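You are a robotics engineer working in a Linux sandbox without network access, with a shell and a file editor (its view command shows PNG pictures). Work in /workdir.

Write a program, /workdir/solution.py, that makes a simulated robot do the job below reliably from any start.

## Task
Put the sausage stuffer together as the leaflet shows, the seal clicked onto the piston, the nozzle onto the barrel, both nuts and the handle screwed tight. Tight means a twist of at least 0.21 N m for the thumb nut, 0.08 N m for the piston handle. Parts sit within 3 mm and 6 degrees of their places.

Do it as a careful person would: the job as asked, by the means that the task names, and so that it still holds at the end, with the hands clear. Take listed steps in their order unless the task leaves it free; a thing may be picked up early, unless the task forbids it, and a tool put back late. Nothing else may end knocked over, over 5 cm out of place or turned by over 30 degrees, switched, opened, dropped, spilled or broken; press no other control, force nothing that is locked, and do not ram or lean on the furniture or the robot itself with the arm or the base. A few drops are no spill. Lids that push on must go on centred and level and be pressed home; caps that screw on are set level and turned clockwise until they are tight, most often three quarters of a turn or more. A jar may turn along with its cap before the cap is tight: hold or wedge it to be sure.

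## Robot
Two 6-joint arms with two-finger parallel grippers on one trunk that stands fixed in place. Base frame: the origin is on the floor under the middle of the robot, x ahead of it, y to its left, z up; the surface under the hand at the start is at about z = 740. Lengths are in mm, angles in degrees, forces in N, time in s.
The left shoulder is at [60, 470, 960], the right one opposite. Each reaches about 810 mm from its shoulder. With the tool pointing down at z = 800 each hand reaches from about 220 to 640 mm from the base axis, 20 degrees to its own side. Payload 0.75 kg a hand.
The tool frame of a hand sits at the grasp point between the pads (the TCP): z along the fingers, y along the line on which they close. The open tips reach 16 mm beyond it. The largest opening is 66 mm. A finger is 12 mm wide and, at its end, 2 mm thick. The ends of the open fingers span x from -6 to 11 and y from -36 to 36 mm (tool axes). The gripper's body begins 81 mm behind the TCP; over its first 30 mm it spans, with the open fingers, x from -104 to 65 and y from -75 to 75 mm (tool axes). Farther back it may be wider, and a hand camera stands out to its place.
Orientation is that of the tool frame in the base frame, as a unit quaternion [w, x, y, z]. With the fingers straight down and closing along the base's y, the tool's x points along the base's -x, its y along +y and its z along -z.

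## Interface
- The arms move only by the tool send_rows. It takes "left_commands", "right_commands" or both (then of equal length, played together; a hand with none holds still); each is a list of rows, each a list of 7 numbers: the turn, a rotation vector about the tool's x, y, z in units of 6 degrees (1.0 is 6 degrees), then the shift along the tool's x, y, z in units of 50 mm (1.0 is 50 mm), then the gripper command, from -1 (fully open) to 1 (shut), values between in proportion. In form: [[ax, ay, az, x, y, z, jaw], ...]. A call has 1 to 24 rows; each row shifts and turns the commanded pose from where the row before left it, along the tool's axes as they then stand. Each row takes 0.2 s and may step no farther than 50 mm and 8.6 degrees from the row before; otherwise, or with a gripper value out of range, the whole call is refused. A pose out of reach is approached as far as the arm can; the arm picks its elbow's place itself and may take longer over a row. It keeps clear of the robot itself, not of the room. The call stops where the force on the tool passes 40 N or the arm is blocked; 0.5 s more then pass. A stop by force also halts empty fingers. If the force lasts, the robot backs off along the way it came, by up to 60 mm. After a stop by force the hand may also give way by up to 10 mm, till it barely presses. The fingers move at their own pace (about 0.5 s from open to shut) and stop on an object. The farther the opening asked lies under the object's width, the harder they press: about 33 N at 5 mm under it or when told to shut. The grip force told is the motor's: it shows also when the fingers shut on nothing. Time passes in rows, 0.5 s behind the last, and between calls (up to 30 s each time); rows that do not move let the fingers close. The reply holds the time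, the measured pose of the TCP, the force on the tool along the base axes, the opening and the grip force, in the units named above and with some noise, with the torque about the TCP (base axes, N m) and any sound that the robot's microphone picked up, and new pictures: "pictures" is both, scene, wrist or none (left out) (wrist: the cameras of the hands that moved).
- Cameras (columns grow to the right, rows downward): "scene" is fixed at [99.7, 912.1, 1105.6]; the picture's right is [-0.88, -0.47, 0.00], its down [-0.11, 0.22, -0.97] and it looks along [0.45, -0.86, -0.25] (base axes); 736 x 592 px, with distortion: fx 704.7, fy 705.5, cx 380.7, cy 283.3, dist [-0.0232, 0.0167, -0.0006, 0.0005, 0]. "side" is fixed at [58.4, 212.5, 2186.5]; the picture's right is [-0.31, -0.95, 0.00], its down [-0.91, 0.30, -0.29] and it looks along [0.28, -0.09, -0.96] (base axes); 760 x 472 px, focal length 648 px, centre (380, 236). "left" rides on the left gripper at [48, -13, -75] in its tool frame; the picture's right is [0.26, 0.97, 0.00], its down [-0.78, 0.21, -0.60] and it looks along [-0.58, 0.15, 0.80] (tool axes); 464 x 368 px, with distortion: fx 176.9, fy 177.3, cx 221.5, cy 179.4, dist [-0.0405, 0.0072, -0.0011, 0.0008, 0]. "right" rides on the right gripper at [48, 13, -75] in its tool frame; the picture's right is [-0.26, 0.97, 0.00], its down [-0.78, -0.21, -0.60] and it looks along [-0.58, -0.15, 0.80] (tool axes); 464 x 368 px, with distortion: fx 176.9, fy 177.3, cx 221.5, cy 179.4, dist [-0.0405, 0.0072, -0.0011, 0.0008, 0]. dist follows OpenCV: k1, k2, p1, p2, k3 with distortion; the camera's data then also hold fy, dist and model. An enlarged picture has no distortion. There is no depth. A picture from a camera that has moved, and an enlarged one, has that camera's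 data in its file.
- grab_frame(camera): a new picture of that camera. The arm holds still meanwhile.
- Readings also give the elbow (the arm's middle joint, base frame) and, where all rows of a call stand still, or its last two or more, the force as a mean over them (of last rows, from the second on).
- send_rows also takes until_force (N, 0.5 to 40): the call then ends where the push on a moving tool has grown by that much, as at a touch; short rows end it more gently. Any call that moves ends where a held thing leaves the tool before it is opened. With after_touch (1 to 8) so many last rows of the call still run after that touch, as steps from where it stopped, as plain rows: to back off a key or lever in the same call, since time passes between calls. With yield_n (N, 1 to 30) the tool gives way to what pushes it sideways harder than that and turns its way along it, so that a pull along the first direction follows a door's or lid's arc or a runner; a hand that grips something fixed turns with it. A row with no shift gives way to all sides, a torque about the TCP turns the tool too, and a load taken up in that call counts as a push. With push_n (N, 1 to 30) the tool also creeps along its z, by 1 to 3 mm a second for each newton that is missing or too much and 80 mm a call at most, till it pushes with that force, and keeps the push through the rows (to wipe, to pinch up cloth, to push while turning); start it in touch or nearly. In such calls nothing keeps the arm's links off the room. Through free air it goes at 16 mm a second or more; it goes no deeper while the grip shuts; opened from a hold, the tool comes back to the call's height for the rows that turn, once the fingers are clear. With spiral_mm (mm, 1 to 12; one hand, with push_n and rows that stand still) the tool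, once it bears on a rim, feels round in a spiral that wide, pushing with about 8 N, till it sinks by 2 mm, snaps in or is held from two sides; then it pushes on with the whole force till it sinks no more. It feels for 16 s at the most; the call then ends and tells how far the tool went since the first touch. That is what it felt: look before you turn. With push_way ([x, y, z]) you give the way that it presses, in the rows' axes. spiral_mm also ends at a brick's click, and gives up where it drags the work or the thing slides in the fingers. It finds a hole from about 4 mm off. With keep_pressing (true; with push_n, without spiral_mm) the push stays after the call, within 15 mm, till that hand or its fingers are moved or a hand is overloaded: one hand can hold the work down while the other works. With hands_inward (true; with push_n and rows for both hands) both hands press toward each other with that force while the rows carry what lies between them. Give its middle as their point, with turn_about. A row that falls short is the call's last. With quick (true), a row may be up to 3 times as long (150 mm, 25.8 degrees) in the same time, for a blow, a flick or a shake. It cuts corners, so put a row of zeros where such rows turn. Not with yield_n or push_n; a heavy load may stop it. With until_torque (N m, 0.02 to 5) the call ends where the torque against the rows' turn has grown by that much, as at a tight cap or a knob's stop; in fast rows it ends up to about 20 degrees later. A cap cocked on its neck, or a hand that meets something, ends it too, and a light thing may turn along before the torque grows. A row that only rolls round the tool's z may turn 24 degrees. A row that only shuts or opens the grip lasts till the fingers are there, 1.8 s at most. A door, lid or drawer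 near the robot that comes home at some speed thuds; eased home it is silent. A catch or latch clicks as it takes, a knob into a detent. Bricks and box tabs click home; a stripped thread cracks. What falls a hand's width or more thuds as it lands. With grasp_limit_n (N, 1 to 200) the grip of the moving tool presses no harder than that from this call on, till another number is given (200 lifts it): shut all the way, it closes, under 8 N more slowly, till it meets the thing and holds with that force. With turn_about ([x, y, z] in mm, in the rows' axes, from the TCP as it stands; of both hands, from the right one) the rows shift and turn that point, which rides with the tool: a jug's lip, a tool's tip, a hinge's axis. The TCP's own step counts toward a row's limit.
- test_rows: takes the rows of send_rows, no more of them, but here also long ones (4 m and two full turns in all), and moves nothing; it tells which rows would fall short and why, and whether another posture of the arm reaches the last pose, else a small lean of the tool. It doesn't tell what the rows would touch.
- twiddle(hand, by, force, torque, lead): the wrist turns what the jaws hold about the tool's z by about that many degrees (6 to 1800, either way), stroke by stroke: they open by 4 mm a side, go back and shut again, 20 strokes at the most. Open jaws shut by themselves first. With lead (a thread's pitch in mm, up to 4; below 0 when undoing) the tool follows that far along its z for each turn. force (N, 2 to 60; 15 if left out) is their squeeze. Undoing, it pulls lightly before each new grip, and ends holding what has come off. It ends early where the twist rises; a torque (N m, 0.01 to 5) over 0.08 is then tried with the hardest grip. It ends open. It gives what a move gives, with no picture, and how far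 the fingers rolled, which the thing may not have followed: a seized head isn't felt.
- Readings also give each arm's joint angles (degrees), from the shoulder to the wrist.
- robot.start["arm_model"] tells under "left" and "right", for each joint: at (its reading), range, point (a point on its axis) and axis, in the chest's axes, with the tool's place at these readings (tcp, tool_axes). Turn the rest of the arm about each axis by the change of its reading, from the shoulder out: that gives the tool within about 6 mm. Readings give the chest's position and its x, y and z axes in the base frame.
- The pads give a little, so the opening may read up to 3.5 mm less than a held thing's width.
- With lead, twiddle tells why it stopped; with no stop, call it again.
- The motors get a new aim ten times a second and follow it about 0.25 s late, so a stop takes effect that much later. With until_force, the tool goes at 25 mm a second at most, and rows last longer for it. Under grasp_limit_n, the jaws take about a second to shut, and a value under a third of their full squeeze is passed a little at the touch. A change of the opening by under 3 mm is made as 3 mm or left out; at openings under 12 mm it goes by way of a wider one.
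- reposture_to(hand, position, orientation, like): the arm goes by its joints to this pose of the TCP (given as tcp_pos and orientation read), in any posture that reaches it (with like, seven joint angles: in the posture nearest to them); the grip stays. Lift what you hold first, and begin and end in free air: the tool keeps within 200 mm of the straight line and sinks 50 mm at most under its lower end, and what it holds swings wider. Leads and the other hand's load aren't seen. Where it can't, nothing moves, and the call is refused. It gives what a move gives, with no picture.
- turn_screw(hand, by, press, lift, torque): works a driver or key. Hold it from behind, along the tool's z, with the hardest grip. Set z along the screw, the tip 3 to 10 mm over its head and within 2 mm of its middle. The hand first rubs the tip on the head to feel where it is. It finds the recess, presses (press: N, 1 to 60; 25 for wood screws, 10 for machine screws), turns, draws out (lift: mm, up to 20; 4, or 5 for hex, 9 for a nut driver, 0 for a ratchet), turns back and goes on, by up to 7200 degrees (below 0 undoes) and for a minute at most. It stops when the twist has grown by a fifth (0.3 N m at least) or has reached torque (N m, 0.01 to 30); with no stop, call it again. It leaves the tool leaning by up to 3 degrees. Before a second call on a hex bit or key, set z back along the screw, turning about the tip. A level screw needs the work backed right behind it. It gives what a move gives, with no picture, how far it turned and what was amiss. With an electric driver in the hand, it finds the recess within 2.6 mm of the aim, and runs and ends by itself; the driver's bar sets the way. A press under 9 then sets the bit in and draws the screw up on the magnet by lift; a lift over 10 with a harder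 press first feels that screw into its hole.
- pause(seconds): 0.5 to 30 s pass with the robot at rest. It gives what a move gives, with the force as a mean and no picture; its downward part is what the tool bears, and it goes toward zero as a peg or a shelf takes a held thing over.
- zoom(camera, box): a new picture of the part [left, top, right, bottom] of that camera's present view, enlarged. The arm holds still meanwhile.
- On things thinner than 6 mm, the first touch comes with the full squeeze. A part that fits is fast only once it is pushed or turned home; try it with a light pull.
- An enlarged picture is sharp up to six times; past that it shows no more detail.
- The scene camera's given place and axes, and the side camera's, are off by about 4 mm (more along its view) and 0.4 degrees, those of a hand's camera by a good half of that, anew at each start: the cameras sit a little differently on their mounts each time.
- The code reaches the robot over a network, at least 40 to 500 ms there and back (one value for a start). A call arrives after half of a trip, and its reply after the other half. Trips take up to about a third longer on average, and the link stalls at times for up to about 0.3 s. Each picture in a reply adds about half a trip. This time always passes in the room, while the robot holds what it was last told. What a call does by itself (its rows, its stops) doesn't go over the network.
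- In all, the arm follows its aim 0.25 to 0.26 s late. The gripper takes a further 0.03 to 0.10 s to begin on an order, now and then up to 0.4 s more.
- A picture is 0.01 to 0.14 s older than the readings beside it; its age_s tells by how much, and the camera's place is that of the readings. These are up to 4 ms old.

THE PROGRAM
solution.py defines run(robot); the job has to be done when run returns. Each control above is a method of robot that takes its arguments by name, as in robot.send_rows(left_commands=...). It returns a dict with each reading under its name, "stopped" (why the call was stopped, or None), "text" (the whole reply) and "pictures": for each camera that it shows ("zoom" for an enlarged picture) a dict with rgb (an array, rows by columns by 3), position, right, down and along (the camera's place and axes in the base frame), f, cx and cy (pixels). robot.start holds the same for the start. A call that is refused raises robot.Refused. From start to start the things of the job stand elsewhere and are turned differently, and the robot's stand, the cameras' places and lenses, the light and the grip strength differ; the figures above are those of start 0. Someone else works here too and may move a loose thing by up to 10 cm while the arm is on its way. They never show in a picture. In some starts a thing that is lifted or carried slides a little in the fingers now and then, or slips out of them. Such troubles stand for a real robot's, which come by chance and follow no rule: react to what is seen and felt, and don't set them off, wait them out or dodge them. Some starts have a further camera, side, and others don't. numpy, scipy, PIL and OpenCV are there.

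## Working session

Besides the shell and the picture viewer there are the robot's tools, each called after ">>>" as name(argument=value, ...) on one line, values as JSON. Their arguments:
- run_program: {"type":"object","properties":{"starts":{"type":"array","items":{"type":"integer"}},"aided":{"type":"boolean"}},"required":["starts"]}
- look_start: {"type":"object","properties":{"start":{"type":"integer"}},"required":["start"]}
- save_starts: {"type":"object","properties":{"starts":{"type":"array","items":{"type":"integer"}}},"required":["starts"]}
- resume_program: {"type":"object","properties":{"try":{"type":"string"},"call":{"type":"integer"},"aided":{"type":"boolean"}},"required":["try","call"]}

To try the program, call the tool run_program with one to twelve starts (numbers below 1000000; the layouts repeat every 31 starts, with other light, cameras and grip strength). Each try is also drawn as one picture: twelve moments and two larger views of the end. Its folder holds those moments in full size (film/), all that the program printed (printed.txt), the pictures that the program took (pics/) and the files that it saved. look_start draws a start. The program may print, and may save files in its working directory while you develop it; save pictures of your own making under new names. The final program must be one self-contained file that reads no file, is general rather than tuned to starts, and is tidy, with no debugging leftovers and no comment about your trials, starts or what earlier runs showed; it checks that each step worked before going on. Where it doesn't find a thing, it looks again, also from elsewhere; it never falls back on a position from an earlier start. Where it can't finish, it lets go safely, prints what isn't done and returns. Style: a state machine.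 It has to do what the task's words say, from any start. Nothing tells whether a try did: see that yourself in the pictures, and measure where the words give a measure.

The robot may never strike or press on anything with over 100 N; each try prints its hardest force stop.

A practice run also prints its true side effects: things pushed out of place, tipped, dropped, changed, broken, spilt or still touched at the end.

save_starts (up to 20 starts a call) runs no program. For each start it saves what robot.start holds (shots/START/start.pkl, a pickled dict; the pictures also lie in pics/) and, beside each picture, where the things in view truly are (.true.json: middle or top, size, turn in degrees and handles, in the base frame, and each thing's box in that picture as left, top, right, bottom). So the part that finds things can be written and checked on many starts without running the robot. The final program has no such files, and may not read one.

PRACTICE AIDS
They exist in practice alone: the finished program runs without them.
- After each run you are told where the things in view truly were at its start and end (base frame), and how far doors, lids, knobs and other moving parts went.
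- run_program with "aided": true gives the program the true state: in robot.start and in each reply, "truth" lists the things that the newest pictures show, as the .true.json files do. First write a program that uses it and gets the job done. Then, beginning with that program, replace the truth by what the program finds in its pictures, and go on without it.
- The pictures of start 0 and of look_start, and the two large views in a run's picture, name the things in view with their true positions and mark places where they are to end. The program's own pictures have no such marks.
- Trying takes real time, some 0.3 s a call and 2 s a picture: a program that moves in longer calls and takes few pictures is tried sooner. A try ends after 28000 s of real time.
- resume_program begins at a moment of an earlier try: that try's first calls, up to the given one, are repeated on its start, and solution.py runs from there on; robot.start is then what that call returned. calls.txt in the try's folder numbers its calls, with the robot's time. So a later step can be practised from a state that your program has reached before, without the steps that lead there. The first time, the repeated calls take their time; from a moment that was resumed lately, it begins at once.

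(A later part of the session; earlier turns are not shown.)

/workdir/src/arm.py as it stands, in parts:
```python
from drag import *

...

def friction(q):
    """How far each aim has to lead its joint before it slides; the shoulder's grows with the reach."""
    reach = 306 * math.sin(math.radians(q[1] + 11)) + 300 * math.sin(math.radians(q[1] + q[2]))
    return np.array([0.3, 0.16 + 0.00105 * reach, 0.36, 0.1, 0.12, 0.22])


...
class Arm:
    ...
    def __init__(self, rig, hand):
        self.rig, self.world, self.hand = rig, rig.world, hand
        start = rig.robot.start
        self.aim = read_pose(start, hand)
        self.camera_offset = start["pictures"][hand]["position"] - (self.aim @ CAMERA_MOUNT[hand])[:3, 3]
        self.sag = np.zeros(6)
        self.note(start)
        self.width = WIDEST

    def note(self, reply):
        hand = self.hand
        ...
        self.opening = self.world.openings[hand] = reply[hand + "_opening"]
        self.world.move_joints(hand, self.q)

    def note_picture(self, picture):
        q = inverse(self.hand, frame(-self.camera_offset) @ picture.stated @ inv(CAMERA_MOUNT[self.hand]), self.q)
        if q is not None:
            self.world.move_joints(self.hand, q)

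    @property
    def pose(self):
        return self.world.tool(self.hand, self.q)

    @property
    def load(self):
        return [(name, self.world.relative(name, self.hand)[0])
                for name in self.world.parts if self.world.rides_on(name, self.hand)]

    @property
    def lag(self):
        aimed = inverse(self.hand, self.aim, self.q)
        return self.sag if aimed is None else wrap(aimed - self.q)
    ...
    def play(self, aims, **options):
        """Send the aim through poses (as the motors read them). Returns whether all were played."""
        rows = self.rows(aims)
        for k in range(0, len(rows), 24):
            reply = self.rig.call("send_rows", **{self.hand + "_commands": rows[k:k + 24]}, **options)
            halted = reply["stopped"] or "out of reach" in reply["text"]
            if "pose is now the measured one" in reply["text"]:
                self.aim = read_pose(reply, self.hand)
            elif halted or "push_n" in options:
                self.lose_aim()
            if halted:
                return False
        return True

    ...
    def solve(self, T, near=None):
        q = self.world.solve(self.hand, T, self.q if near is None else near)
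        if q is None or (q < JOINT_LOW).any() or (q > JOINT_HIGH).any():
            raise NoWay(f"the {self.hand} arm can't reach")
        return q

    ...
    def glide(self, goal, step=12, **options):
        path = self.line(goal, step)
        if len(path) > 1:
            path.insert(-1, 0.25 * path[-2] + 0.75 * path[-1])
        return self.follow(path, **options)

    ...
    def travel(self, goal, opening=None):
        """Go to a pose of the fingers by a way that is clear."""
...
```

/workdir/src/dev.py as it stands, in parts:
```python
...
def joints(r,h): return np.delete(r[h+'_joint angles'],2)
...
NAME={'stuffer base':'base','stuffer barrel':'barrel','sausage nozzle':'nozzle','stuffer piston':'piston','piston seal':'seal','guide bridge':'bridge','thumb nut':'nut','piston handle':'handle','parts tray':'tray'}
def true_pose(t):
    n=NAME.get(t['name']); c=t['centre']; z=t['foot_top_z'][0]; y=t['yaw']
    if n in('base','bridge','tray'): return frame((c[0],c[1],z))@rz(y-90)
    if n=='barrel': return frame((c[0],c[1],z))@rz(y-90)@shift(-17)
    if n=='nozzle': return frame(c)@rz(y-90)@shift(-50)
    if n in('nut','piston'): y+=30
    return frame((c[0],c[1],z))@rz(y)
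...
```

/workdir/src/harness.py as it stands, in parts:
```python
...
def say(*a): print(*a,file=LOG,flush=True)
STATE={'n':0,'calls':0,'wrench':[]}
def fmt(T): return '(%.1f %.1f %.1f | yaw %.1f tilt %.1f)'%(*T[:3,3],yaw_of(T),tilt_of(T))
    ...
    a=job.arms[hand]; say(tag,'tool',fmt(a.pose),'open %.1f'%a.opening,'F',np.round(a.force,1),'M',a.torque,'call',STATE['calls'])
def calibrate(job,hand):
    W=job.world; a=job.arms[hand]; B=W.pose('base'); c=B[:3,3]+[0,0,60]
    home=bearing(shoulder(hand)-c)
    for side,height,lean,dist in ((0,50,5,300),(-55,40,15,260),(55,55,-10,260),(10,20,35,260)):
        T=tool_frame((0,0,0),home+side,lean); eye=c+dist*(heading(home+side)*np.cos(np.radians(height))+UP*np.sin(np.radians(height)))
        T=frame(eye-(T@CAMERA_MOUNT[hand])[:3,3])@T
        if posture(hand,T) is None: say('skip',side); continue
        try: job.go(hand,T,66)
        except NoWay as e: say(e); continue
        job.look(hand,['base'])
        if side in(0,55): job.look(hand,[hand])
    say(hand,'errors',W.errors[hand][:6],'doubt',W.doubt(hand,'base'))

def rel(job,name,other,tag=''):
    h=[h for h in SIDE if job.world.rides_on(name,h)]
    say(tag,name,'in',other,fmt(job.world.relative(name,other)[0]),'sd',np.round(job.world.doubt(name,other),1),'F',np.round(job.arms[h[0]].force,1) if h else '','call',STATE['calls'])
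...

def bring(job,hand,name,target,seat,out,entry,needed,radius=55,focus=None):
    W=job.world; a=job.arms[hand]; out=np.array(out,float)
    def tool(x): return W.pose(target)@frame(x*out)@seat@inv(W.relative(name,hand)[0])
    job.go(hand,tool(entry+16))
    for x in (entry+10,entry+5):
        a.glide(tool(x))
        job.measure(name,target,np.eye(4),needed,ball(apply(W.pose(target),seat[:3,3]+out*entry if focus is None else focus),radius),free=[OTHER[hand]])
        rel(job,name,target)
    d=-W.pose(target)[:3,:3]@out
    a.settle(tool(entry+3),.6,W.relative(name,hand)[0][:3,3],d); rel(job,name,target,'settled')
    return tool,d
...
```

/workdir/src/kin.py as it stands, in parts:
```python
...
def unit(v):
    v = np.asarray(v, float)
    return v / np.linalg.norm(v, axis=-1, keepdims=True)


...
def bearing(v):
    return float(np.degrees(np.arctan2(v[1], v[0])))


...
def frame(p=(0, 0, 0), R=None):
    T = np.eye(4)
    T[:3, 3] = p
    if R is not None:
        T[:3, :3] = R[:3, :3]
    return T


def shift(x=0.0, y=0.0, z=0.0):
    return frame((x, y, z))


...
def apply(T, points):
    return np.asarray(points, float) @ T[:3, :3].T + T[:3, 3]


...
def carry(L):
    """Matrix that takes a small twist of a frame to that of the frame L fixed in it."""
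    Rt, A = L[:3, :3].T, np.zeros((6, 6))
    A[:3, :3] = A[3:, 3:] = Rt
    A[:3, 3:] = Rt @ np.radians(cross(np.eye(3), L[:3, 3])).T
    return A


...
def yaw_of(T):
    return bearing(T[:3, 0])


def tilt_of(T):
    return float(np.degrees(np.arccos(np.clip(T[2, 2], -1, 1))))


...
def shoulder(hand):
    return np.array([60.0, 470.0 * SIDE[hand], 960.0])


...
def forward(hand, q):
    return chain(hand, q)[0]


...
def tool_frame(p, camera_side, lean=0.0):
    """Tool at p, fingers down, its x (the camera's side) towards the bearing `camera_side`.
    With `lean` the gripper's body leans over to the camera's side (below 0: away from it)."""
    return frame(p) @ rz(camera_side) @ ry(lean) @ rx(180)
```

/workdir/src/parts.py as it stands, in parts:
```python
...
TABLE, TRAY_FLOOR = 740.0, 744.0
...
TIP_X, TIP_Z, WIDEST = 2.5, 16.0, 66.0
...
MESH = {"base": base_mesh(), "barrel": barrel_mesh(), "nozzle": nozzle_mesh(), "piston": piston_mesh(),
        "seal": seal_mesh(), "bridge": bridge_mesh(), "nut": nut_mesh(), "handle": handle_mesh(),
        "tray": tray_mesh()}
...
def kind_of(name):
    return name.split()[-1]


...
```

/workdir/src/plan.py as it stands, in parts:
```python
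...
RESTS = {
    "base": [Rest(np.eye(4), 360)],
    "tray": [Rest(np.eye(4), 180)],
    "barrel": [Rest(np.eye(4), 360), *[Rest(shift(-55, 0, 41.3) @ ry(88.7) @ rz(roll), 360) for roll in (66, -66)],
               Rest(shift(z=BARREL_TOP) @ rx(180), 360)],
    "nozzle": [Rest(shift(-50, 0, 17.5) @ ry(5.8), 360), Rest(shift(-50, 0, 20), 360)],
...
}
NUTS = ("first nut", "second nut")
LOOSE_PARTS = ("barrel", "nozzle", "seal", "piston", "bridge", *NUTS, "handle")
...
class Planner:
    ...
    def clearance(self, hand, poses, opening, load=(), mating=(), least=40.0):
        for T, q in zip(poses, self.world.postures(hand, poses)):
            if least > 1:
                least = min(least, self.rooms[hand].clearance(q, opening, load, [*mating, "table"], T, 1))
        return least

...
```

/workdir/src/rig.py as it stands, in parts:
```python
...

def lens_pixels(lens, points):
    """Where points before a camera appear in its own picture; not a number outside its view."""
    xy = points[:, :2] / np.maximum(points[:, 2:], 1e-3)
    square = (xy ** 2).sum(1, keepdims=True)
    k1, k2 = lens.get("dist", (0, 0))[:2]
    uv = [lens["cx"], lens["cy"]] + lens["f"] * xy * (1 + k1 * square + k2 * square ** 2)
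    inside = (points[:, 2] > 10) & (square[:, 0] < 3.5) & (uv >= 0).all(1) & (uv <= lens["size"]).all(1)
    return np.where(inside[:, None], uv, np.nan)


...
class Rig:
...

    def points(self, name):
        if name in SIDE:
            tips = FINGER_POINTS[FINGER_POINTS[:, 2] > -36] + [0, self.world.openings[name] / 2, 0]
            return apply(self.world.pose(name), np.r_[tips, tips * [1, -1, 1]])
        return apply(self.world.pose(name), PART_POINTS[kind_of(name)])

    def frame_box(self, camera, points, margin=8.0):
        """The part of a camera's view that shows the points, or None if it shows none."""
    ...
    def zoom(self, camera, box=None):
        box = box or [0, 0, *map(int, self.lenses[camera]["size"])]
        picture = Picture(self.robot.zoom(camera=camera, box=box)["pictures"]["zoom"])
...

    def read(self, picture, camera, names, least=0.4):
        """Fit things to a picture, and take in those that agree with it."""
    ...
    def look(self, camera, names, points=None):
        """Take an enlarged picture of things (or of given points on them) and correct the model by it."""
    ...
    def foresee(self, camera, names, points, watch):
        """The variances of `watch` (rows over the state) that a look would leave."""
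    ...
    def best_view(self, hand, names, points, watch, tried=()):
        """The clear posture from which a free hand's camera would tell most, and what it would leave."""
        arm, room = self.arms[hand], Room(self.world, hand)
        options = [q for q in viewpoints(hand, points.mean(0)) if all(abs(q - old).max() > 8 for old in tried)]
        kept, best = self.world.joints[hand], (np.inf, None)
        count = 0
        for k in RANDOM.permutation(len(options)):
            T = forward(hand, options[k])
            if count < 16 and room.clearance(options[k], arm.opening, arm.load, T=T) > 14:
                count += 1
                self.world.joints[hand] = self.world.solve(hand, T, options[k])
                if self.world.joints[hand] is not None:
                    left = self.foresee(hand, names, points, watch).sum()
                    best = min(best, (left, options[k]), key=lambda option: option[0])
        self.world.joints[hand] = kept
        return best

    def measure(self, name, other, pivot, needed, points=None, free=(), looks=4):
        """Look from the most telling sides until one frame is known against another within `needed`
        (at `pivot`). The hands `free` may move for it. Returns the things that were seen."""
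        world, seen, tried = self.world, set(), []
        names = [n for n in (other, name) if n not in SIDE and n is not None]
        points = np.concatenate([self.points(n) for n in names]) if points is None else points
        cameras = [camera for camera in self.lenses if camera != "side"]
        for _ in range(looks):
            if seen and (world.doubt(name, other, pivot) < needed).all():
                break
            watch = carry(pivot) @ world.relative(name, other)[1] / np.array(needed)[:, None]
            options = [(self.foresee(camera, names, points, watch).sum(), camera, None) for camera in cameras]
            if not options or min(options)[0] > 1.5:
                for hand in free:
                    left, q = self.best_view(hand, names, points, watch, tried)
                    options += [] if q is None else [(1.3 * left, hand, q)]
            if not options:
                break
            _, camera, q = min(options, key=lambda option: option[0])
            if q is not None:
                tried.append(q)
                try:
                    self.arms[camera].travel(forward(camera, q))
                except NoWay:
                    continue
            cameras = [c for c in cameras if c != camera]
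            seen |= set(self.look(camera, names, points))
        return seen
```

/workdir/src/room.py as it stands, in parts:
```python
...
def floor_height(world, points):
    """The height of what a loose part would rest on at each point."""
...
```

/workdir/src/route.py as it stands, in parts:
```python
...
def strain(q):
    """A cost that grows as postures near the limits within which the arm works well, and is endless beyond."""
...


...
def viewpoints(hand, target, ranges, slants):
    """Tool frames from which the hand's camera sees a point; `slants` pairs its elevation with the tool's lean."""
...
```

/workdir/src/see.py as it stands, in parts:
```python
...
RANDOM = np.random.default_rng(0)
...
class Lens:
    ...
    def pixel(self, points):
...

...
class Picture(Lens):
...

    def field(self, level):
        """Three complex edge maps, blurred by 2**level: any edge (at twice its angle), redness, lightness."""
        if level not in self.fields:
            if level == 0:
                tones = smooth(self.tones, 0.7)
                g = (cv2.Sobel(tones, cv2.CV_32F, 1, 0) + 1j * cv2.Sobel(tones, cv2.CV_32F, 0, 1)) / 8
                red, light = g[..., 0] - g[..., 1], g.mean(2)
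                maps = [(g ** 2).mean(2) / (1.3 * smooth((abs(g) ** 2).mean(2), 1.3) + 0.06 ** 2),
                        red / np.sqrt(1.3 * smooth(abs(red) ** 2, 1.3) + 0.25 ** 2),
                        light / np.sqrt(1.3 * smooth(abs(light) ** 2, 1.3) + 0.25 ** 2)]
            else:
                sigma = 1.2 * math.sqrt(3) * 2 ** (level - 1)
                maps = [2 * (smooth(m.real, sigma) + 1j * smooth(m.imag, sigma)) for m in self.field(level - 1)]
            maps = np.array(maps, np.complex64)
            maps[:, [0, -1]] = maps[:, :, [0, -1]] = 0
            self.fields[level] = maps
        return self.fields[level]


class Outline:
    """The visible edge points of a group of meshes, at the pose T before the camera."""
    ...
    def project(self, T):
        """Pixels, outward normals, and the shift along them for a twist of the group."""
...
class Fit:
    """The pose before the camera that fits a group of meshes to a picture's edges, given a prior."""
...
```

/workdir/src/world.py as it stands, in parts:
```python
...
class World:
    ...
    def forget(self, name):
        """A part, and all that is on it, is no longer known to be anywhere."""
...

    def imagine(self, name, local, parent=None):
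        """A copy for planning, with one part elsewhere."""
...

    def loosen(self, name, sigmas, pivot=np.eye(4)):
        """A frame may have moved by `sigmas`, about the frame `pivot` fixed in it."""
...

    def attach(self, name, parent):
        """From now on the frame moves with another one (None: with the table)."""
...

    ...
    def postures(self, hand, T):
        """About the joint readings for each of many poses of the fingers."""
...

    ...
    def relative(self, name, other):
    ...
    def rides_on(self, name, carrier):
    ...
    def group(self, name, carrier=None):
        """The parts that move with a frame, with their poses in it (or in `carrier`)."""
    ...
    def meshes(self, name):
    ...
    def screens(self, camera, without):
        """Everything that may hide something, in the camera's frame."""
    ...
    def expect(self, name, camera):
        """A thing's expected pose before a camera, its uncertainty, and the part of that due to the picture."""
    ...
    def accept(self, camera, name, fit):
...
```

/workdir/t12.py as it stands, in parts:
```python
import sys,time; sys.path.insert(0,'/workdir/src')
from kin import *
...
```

```bash
cd /workdir && python - <<'EOF'
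s=open('src/arm.py').read()
s=s.replace('''    @property
    def load(self):
        return [(name, self.world.relative(name, self.hand)[0])
                for name in self.world.parts if self.world.rides_on(name, self.hand)]
''','''    @property
    def load(self):
        return self.world.group(self.hand)
''')
s=s.replace('''def friction(q):''','''class Dropped(Trouble):
    """What a hand held has left it."""


def friction(q):''')
s=s.replace('''        self.width = WIDEST

''','''        self.width, self.holding, self.held_width = WIDEST, None, 0.0

''')
s=s.replace('''            if halted:
                return False
''','''            if self.holding and ("left the tool" in str(reply["stopped"]) or self.opening < self.held_width / 2 - 1):
                name, self.holding = self.holding, None
                self.world.attach(name, None)
                self.world.forget(name)
                raise Dropped(f"the {name} slipped out of the {self.hand} hand")
            if halted:
                return False
''')
s=s.replace("from drag import *","from drag import *")
open('src/arm.py','w').write(s)

s=open('src/rig.py').read()
s=s.replace('''    def points(self, name):''','''    def park(self, hand):
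        home = tool_frame((310, 420 * SIDE[hand], 1070), 180 - 12 * SIDE[hand])
        if gap(self.arms[hand].pose, home)[0] > 60:
            self.arms[hand].travel(home)

    def go(self, hand, goal, opening=None):
        """Travel to a pose, with the other arm out of the way if need be."""
        try:
            self.arms[hand].travel(goal, opening)
        except NoWay:
            self.park(OTHER[hand])
            self.arms[hand].travel(goal, opening)

    def points(self, name):''')
s=s.replace('''        options = [q for q in viewpoints(hand, points.mean(0)) if all(abs(q - old).max() > 8 for old in tried)]
        kept, best = self.world.joints[hand], (np.inf, None)
        count = 0
        for k in RANDOM.permutation(len(options)):
            T = forward(hand, options[k])
            if count < 16 and room.clearance(options[k], arm.opening, arm.load, T=T) > 14:
                count += 1
                self.world.joints[hand] = self.world.solve(hand, T, options[k])
                if self.world.joints[hand] is not None:
                    left = self.foresee(hand, names, points, watch).sum()
                    best = min(best, (left, options[k]), key=lambda option: option[0])
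        self.world.joints[hand] = kept
        return best
''','''        kept, options = self.world.joints[hand], [(np.inf, None)]
        for T in RANDOM.permutation(viewpoints(hand, points.mean(0), (160, 230, 320), CLOSE_SLANTS)):
            q = self.world.postures(hand, T)
            if (len(options) < 16 and all(gap(T, old)[0] > 50 for old in tried) and np.isfinite(strain(q))
                    and room.clearance(q, arm.opening, arm.load, T=T, enough=20) > 20):
                self.world.joints[hand] = q
                options.append((self.foresee(hand, names, points, watch).sum(), T))
        self.world.joints[hand] = kept
        return min(options, key=lambda option: option[0])
''')
s=s.replace('''                    left, q = self.best_view(hand, names, points, watch, tried)
                    options += [] if q is None else [(1.3 * left, hand, q)]''','''                    left, T = self.best_view(hand, names, points, watch, tried)
                    options += [] if T is None else [(1.3 * left, hand, T)]''')
s=s.replace('''            _, camera, q = min(options, key=lambda option: option[0])
            if q is not None:
                tried.append(q)
                try:
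                    self.arms[camera].travel(forward(camera, q))''','''            _, camera, T = min(options, key=lambda option: option[0])
            if T is not None:
                tried.append(T)
                try:
                    self.arms[camera].travel(T)''')
s=s.replace('''def lens_pixels(''','''CLOSE_SLANTS = ((12, 35), (30, 15), (55, 0), (75, -15))


def lens_pixels(''')
s=s.replace("The clear posture from which","The clear pose from which")
open('src/rig.py','w').write(s)

s=open('src/see.py').read()
s=s.replace('''    def field(self, level):''','''    def without(self, screens):
        """A copy with no edges where the given meshes are."""
        mask = np.zeros(self.tones.shape[:2], np.uint8)
        for mesh, T in screens:
            corners = apply(T, mesh.triangles)
            for triangle in np.clip(self.pixel(corners[(corners[..., 2] > 8).all(1)]), -9000, 9000):
                cv2.fillConvexPoly(mask, triangle.round().astype(np.int32), 1)
        other = copy.copy(self)
        other.fields = {0: self.field(0) * (cv2.dilate(mask, np.ones((5, 5), np.uint8)) == 0)}
        return other

    def field(self, level):''')
open('src/see.py','w').write(s)
EOF
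cat > src/find.py <<'EOF'
from rig import *

# ----------------------------------------------------------------- finding

HIGH_SLANTS = ((75, 5), (65, 5), (55, 10), (45, 20))
LEVEL, LEANING = (25, 25, 0.4, 0.3, 0.3, 8), (25, 25, 3, 7, 7, 8)
SURE = 0.55


def region(middle, half):
    """Least and greatest x and y of a piece of the table."""
    return np.array(middle[:2]) - half, np.array(middle[:2]) + half


def lattice(low, high, step):
    counts = np.ceil((high - low) / step).astype(int)
    return low + (np.indices(counts).reshape(2, -1).T + 0.5) * (high - low) / counts


def sweep(world, picture, camera, name, area, rests):
    """Where in an area a part's outline agrees best with a picture: scores, rests and poses, the best first."""
    back, found = inv(world.pose(camera + " camera")), []
    scale = picture.f / np.linalg.norm(apply(back, [*np.mean(area, 0), TABLE]))
    radius = MESH[kind_of(name)].radius
    level = int(np.clip(np.log2(radius * scale / 9), 1, 3))
    step = 1.4 * 2 ** level / scale
    half = (area[1] - area[0]) / np.ceil((area[1] - area[0]) / 150) / 2
    for cell in lattice(*area, 150):
        places = np.pad(lattice(cell - half, cell + half, step), ((0, 0), (0, 1)))
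        places[:, 2] = TABLE if kind_of(name) in ("base", "tray") else floor_height(world, places)
        for rest in rests:
            count = 1 if rest.period == 1 else int(radius / step / 2) + 1
            turns = np.array([rz(angle) for angle in (np.arange(count) + 0.5) * 30 / count - 15])
            for yaw in range(0, rest.period, 30):
                T = back @ shift(*cell, TABLE) @ rz(yaw) @ rest.pose
                outline = Outline(picture, world.meshes(name), T, spacing=max(3, radius * scale / 7), margin=1e4)
                poses = np.tile(turns @ rz(yaw) @ rest.pose, (len(places), 1, 1))
                poses[:, :3, 3] += np.repeat(places, count, 0)
                if len(outline) >= 12:
                    scores = outline.scores(T, back @ poses, level)
                    found.append((scores.max(), rest, poses[scores.argmax()]))
    return sorted(found, key=lambda option: -option[0]), step


class Finder(Rig):
    """Looking for things whose place is not known."""

    def try_pose(self, picture, camera, name, rest, T, step, slack):
        """Fit a part to a picture, about where a sweep has seen it."""
        world, middle = self.world, MESH[kind_of(name)].middle
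        world.put(name, T, (0.01, 0.01, 0.01, 0.01, 0.01, 12 if kind_of(name) in ("nut", "piston") else 0.01))
        world.loosen(name, slack, inv(rest.pose))
        expected, covariance, _ = world.expect(name, camera + " camera")
        ray = unit(expected[:3, :3].T @ apply(expected, middle))
        across = (np.eye(3) - np.outer(ray, ray)) @ carry(frame(middle))[:3]
        covariance = np.linalg.inv(np.linalg.inv(covariance) + across.T @ across / (0.6 * step) ** 2)
        return Fit(picture, world.meshes(name), expected, covariance, world.screens(camera + " camera", name))

    def examine(self, camera, name, guesses, step):
        """Look closely at a place, and take the part in if one of the guessed poses there is borne out."""
        points = np.concatenate([apply(T, PART_POINTS[kind_of(name)]) for _, T in guesses])
        box = self.frame_box(camera, points, 10)
        if box is None:
            return False
        picture, best = self.zoom(camera, box), (0,)
        for rest, T in guesses:
            for slack, share in ((LEVEL, 1), (LEANING, 0.88))[:1 if kind_of(name) in ("base", "tray") else 2]:
                fit = self.try_pose(picture, camera, name, rest, T, step, slack)
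                evidence = share * fit.score * fit.count ** 0.35 * (fit.score > SURE and fit.count > 40)
                best = max(best, (evidence, fit, self.world.imagine(name, T), rest, slack), key=lambda option: option[0])
        if best[0]:
            _, fit, world, rest, slack = best
            self.world.put(name, world.pose(name), (0.01, 0.01, 0.01, 0.01, 0.01, 12))
            self.world.loosen(name, slack, inv(rest.pose))
            self.world.accept(camera + " camera", name, fit)
        else:
            self.world.forget(name)
        return bool(best[0])

    def scan(self, camera, names, area, any_way_up):
        """Look over an area with a camera from where it is."""
        world, corners = self.world, np.array([(x, y, z) for x in np.linspace(*area, 3)[:, 0]
                                               for y in np.linspace(*area, 3)[:, 1] for z in (TABLE, TABLE + 60)])
        box = self.frame_box(camera, corners, 12)
        if box is None:
            return
        picture = self.zoom(camera, box)
        for name in names:
            rests = RESTS[kind_of(name)][:None if any_way_up or name == "nozzle" else 1]
            found, step = sweep(world, picture.without(world.screens(camera + " camera", name)), camera, name, area, rests)
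            for _ in range(2):
                found = [option for option in found if option[0] > 0.22]
                if not found or name in world.parts:
                    break
                middles = np.array([apply(T, MESH[kind_of(name)].middle) for _, _, T in found])
                here = np.linalg.norm(middles - middles[0], axis=1) < 10 + MESH[kind_of(name)].radius / 3
                guesses = {}
                for (score, rest, T), near in zip(found, here):
                    if near and score > 0.75 * found[0][0]:
                        guesses.setdefault(id(rest), (rest, T))
                self.examine(camera, name, list(guesses.values()), step)
                found = [option for option, near in zip(found, here) if not near]

    def overview(self, middle, earlier=(), distance=430, hands=tuple(SIDE)):
        """Bring a free hand's camera high over a point, away from earlier places. Returns the hand, or None."""
        options = []
        for hand in [hand for hand in hands if not self.arms[hand].holding]:
            for T in viewpoints(hand, np.array([*middle[:2], TABLE]), (distance,), HIGH_SLANTS):
                novelty = min([gap(T, old)[0] for old in earlier] + [250])
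                cost = strain(self.world.postures(hand, T)) + (1200 - T[2, 3]) / 40 - novelty / 30 + gap(
                    T, tool_frame((0, 0, 0), bearing(shoulder(hand)[:2] - middle[:2])))[1] / 60
                options += [(cost, hand, T)] if T[2, 3] > TABLE + 230 and np.isfinite(cost) else []
        for _, hand, T in sorted(options, key=lambda option: option[0])[:6]:
            try:
                self.park(OTHER[hand])
                self.arms[hand].travel(T, WIDEST)
                return hand
            except NoWay:
                continue
        return None

    def find(self, names, area, views=3, any_way_up=False):
        """Look for parts in an area from several sides. Returns whether all are known now."""
        earlier = []
        for k in range(views):
            missing = [name for name in names if name not in self.world.parts]
            if missing:
                hand = self.overview(np.mean(area, 0), earlier)
                earlier += [self.arms[hand].pose] if hand else []
                self.scan(hand or "scene", missing, area, any_way_up)
        return all(name in self.world.parts for name in names)
EOF
cat > src/hands.py <<'EOF'
from find import *
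class Hands(Finder): pass
EOF
python - <<'EOF'
s=open('/workdir/src/harness.py').read()
a=s.index('def calibrate(job,hand)'); b=s.index('def rel(job')
s=s[:a]+s[b:s.index('def bring(')]
s+='''
import find as F
def draw_fit(picture,W,camera,name,f,ok):
    STATE['n']+=1
    im=(255*(picture.rgb[:,:,::-1]/255.)**.75).astype(np.uint8).copy()
    o=Outline(picture,W.meshes(name),f.pose,W.screens(camera+' camera',name),spacing=6)
    if len(o):
        for p in o.project(f.pose)[0]: cv2.circle(im,tuple(int(x) for x in p*16),12,(0,255,0) if ok else (255,0,255),-1,cv2.LINE_AA,4)
    cv2.imwrite('ov/%03d.jpg'%STATE['n'],im)
def _try(self,picture,camera,name,rest,T,step,slack,_o=F.Finder.try_pose):
    f=_o(self,picture,camera,name,rest,T,step,slack)
    draw_fit(picture,self.world,camera,name,f,f.score>SURE)
    say('  pic %d try %s %s tilt%.0f %s f=%.0f score %.2f n%d s%.1f'%(STATE['n'],camera,name,tilt_of(rest.pose),'level' if slack[2]<1 else 'lean',picture.f,f.score,f.count,f.surprise),fmt(self.world.pose(camera+' camera')@f.pose))
    return f
F.Finder.try_pose=_try
def _sweep(world,picture,camera,name,area,rests,_o=F.sweep):
    t=time.time(); found,step=_o(world,picture,camera,name,area,rests)
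    out=[]
    for s,r,T in found:
        if len(out)<3 and all(gap(T,U)[0]>40 for _,U in out): out.append((s,T))
    STATE['n']+=1; im=(255*(picture.rgb[:,:,::-1]/255.)**.75).astype(np.uint8).copy()
    im[abs(picture.field(0)[0])==0]//=2
    for (s,T),c in zip(out,((0,255,0),(0,255,255),(0,0,255))):
        T=inv(world.pose(camera+' camera'))@T; o=Outline(picture,world.meshes(name),T,spacing=4)
        if len(o):
            for p in o.project(T)[0]: cv2.circle(im,tuple(int(x) for x in p*16),10,c,-1,cv2.LINE_AA,4)
    cv2.imwrite('ov/%03d.jpg'%STATE['n'],im)
    say('  pic %d sweep %s %s f=%.0f step %.1f %.1fs:'%(STATE['n'],camera,name,picture.f,step,time.time()-t),'; '.join('%.2f (%.0f %.0f)'%(s,*T[:2,3]) for s,T in out))
    return found,step
F.sweep=_sweep
def compare(job,s):
    L=pickle.load(open('/workdir/layouts.pkl','rb'))[s%31] if isinstance(s,int) else s
    W=job.world; out=[]
    for name in ['base',*TRAYS,*LOOSE_PARTS]:
        if name not in W.parts: out.append(name+' MISSING'); continue
        k=kind_of(name); T=W.pose(name); ts=[true_pose(t) for n,v in L.items() if NAME.get(n)==k for t in v]
        U=min(ts,key=lambda U:gap(U,T)[0]); per=RESTS[k][0].period; dy=(yaw_of(T)-yaw_of(U)+per/2)%per-per/2
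        out.append('%s%s %s y%.0f t%.0f'%('BAD ' if np.linalg.norm(T[:2,3]-U[:2,3])>14 else '',name,np.round(T[:3,3]-U[:3,3]).astype(int),dy,tilt_of(T)))
    say('COMPARE',' | '.join(out))
def which_layout(job):
    L=pickle.load(open('/workdir/layouts.pkl','rb')); p=job.robot.start['pictures']['scene']['position']
    return min(range(31),key=lambda k:gap(true_pose(L[k]['stuffer base'][0]),job.world.pose('base'))[0]+gap(true_pose(L[k]['stuffer base'][0]),job.world.pose('base'))[1])
'''
open('/workdir/src/harness.py','w').write(s)
EOF
cat > solution.py <<'EOF'
import sys; sys.path.insert(0,'/workdir/src')
from harness import *
def run(robot):
    job=Hands(robot); W=job.world; t0=time.time()
    for a in job.arms.values(): a.glide(shift(z=max(1050-a.pose[2,3],5))@a.pose,30)
    for h in sorted(SIDE,key=lambda h:-SIDE[h]*job.arms[h].pose[1,3]): job.park(h)
    middle=region((440,-20),(130,220))
    job.scan('scene',['base'],middle,False)
    job.find(['base'],middle)
    B=W.pose('base')[:3,3]
    for hand,names in (('left',['barrel','nozzle','first nut']),('right',['piston','bridge','seal','handle','second nut'])):
        job.overview(B,distance=320,hands=[hand]); job.look(hand,['base']); job.look(hand,[hand])
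        tray=hand+' tray'
        job.find([tray],region(B+[-20,340*SIDE[hand],0],(170,130)))
        c=W.pose(tray)[:3,3]
        job.find(names,region(c-[0,45*SIDE[hand],0],(170,210)))
    compare(job,which_layout(job)); say('clock',job.reply['clock'],'real',time.time()-t0)
EOF
```

```text
(no output)
```

>>> run_program(starts=[100,101,102])

```text
start 100: the program ran to its end; ended at 63 s after 45 calls; force stops 0; side effects: none; picture: runs/033_start100/film.png
truly, at the start (base frame, mm): stuffer base middle [440.0, -4.0, 826.0], turned 69.0 degrees; stuffer barrel middle [514.0, 374.0, 799.0], turned -92.0 degrees; stuffer piston middle [512.0, -375.0, 836.0], turned -90.0 degrees; guide bridge middle [412.0, -315.0, 751.0], turned -90.0 degrees; sausage nozzle middle [388.0, 243.0, 764.0], turned -92.0 degrees; piston seal middle [511.0, -255.0, 750.0], turned -90.0 degrees; thumb nut middle [332.0, 405.0, 754.0], turned 178.0 degrees; thumb nut middle [327.0, -430.0, 754.0], turned -138.0 degrees; piston handle middle [316.0, -198.0, 759.0], turned -65.0 degrees; parts tray middle [427.0, -315.0, 745.0], turned -90.0 degrees; oregano shaker middle [695.0, -251.0, 786.0], turned -90.0 degrees; parts tray middle [449.0, 316.0, 752.0], turned -92.0 degrees; fennel shaker middle [695.0, -327.0, 786.0], turned -90.0 degrees; parmesan shaker middle [695.0, -403.0, 786.0], turned -90.0 degrees; parts tray middle [695.0, -365.0, 745.0], turned -90.0 degrees
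truly, at the end (base frame, mm): stuffer base middle [440.0, -4.0, 826.0], turned 69.0 degrees; stuffer barrel middle [514.0, 374.0, 799.0], turned -92.0 degrees; stuffer piston middle [512.0, -375.0, 836.0], turned -90.0 degrees; guide bridge middle [412.0, -315.0, 751.0], turned -90.0 degrees; sausage nozzle middle [388.0, 243.0, 764.0], turned -92.0 degrees; piston seal middle [511.0, -255.0, 750.0], turned -90.0 degrees; thumb nut middle [332.0, 405.0, 754.0], turned 178.0 degrees; thumb nut middle [327.0, -430.0, 754.0], turned -138.0 degrees; piston handle middle [316.0, -198.0, 759.0], turned -65.0 degrees; parts tray middle [427.0, -315.0, 745.0], turned -90.0 degrees; parts tray middle [449.0, 316.0, 752.0], turned -92.0 degrees

start 101: the program ran to its end; ended at 40 s after 38 calls; force stops 0; side effects: none; picture: runs/033_start101/film.png
truly, at the start (base frame, mm): stuffer base middle [524.0, -51.0, 826.0], turned -113.0 degrees; stuffer barrel middle [531.0, 359.0, 799.0], turned -89.0 degrees; stuffer piston middle [311.0, -457.0, 836.0], turned 140.0 degrees; guide bridge middle [435.0, -393.0, 751.0], turned -104.0 degrees; sausage nozzle middle [413.0, 222.0, 764.0], turned -89.0 degrees; piston seal middle [538.0, -337.0, 750.0], turned 177.0 degrees; thumb nut middle [555.0, 285.0, 754.0], turned 92.0 degrees; thumb nut middle [318.0, -326.0, 754.0], turned 57.0 degrees; piston handle middle [414.0, -289.0, 759.0], turned -109.0 degrees; parts tray middle [450.0, -397.0, 745.0], turned -104.0 degrees; parts tray middle [470.0, 298.0, 752.0], turned -89.0 degrees
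truly, at the end (base frame, mm): stuffer base middle [524.0, -51.0, 826.0], turned -113.0 degrees; stuffer barrel middle [531.0, 359.0, 799.0], turned -89.0 degrees; stuffer piston middle [311.0, -457.0, 836.0], turned 140.0 degrees; guide bridge middle [435.0, -393.0, 751.0], turned -104.0 degrees; sausage nozzle middle [413.0, 222.0, 764.0], turned -89.0 degrees; piston seal middle [538.0, -337.0, 750.0], turned 177.0 degrees; thumb nut middle [555.0, 285.0, 754.0], turned 92.0 degrees; thumb nut middle [318.0, -326.0, 754.0], turned 57.0 degrees; piston handle middle [414.0, -289.0, 759.0], turned -109.0 degrees; parts tray middle [450.0, -397.0, 745.0], turned -104.0 degrees; parts tray middle [470.0, 298.0, 752.0], turned -89.0 degrees

start 102: the program ran to its end; ended at 71 s after 45 calls; force stops 0; side effects: none; picture: runs/033_start102/film.png
truly, at the start (base frame, mm): stuffer base middle [447.0, 64.0, 826.0], turned -50.0 degrees; stuffer barrel middle [472.0, 423.0, 799.0], turned -95.0 degrees; stuffer piston middle [472.0, -312.0, 836.0], turned 84.0 degrees; guide bridge middle [381.0, -281.0, 751.0], turned -78.0 degrees; sausage nozzle middle [338.0, 300.0, 764.0], turned -95.0 degrees; piston seal middle [475.0, -207.0, 750.0], turned -89.0 degrees; thumb nut middle [532.0, 301.0, 754.0], turned 144.0 degrees; thumb nut middle [272.0, -374.0, 754.0], turned -125.0 degrees; piston handle middle [260.0, -213.0, 759.0], turned -74.0 degrees; parts tray middle [391.0, -268.0, 745.0], turned -89.0 degrees; parts tray middle [403.0, 369.0, 752.0], turned -95.0 degrees
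truly, at the end (base frame, mm): stuffer base middle [447.0, 64.0, 826.0], turned -50.0 degrees; stuffer barrel middle [472.0, 423.0, 799.0], turned -95.0 degrees; stuffer piston middle [472.0, -312.0, 836.0], turned 84.0 degrees; guide bridge middle [381.0, -281.0, 751.0], turned -78.0 degrees; sausage nozzle middle [338.0, 300.0, 764.0], turned -95.0 degrees; piston seal middle [475.0, -207.0, 750.0], turned -89.0 degrees; thumb nut middle [532.0, 301.0, 754.0], turned 144.0 degrees; thumb nut middle [272.0, -374.0, 754.0], turned -125.0 degrees; piston handle middle [260.0, -213.0, 759.0], turned -74.0 degrees; parts tray middle [391.0, -268.0, 745.0], turned -89.0 degrees; parts tray middle [403.0, 369.0, 752.0], turned -95.0 degrees
```

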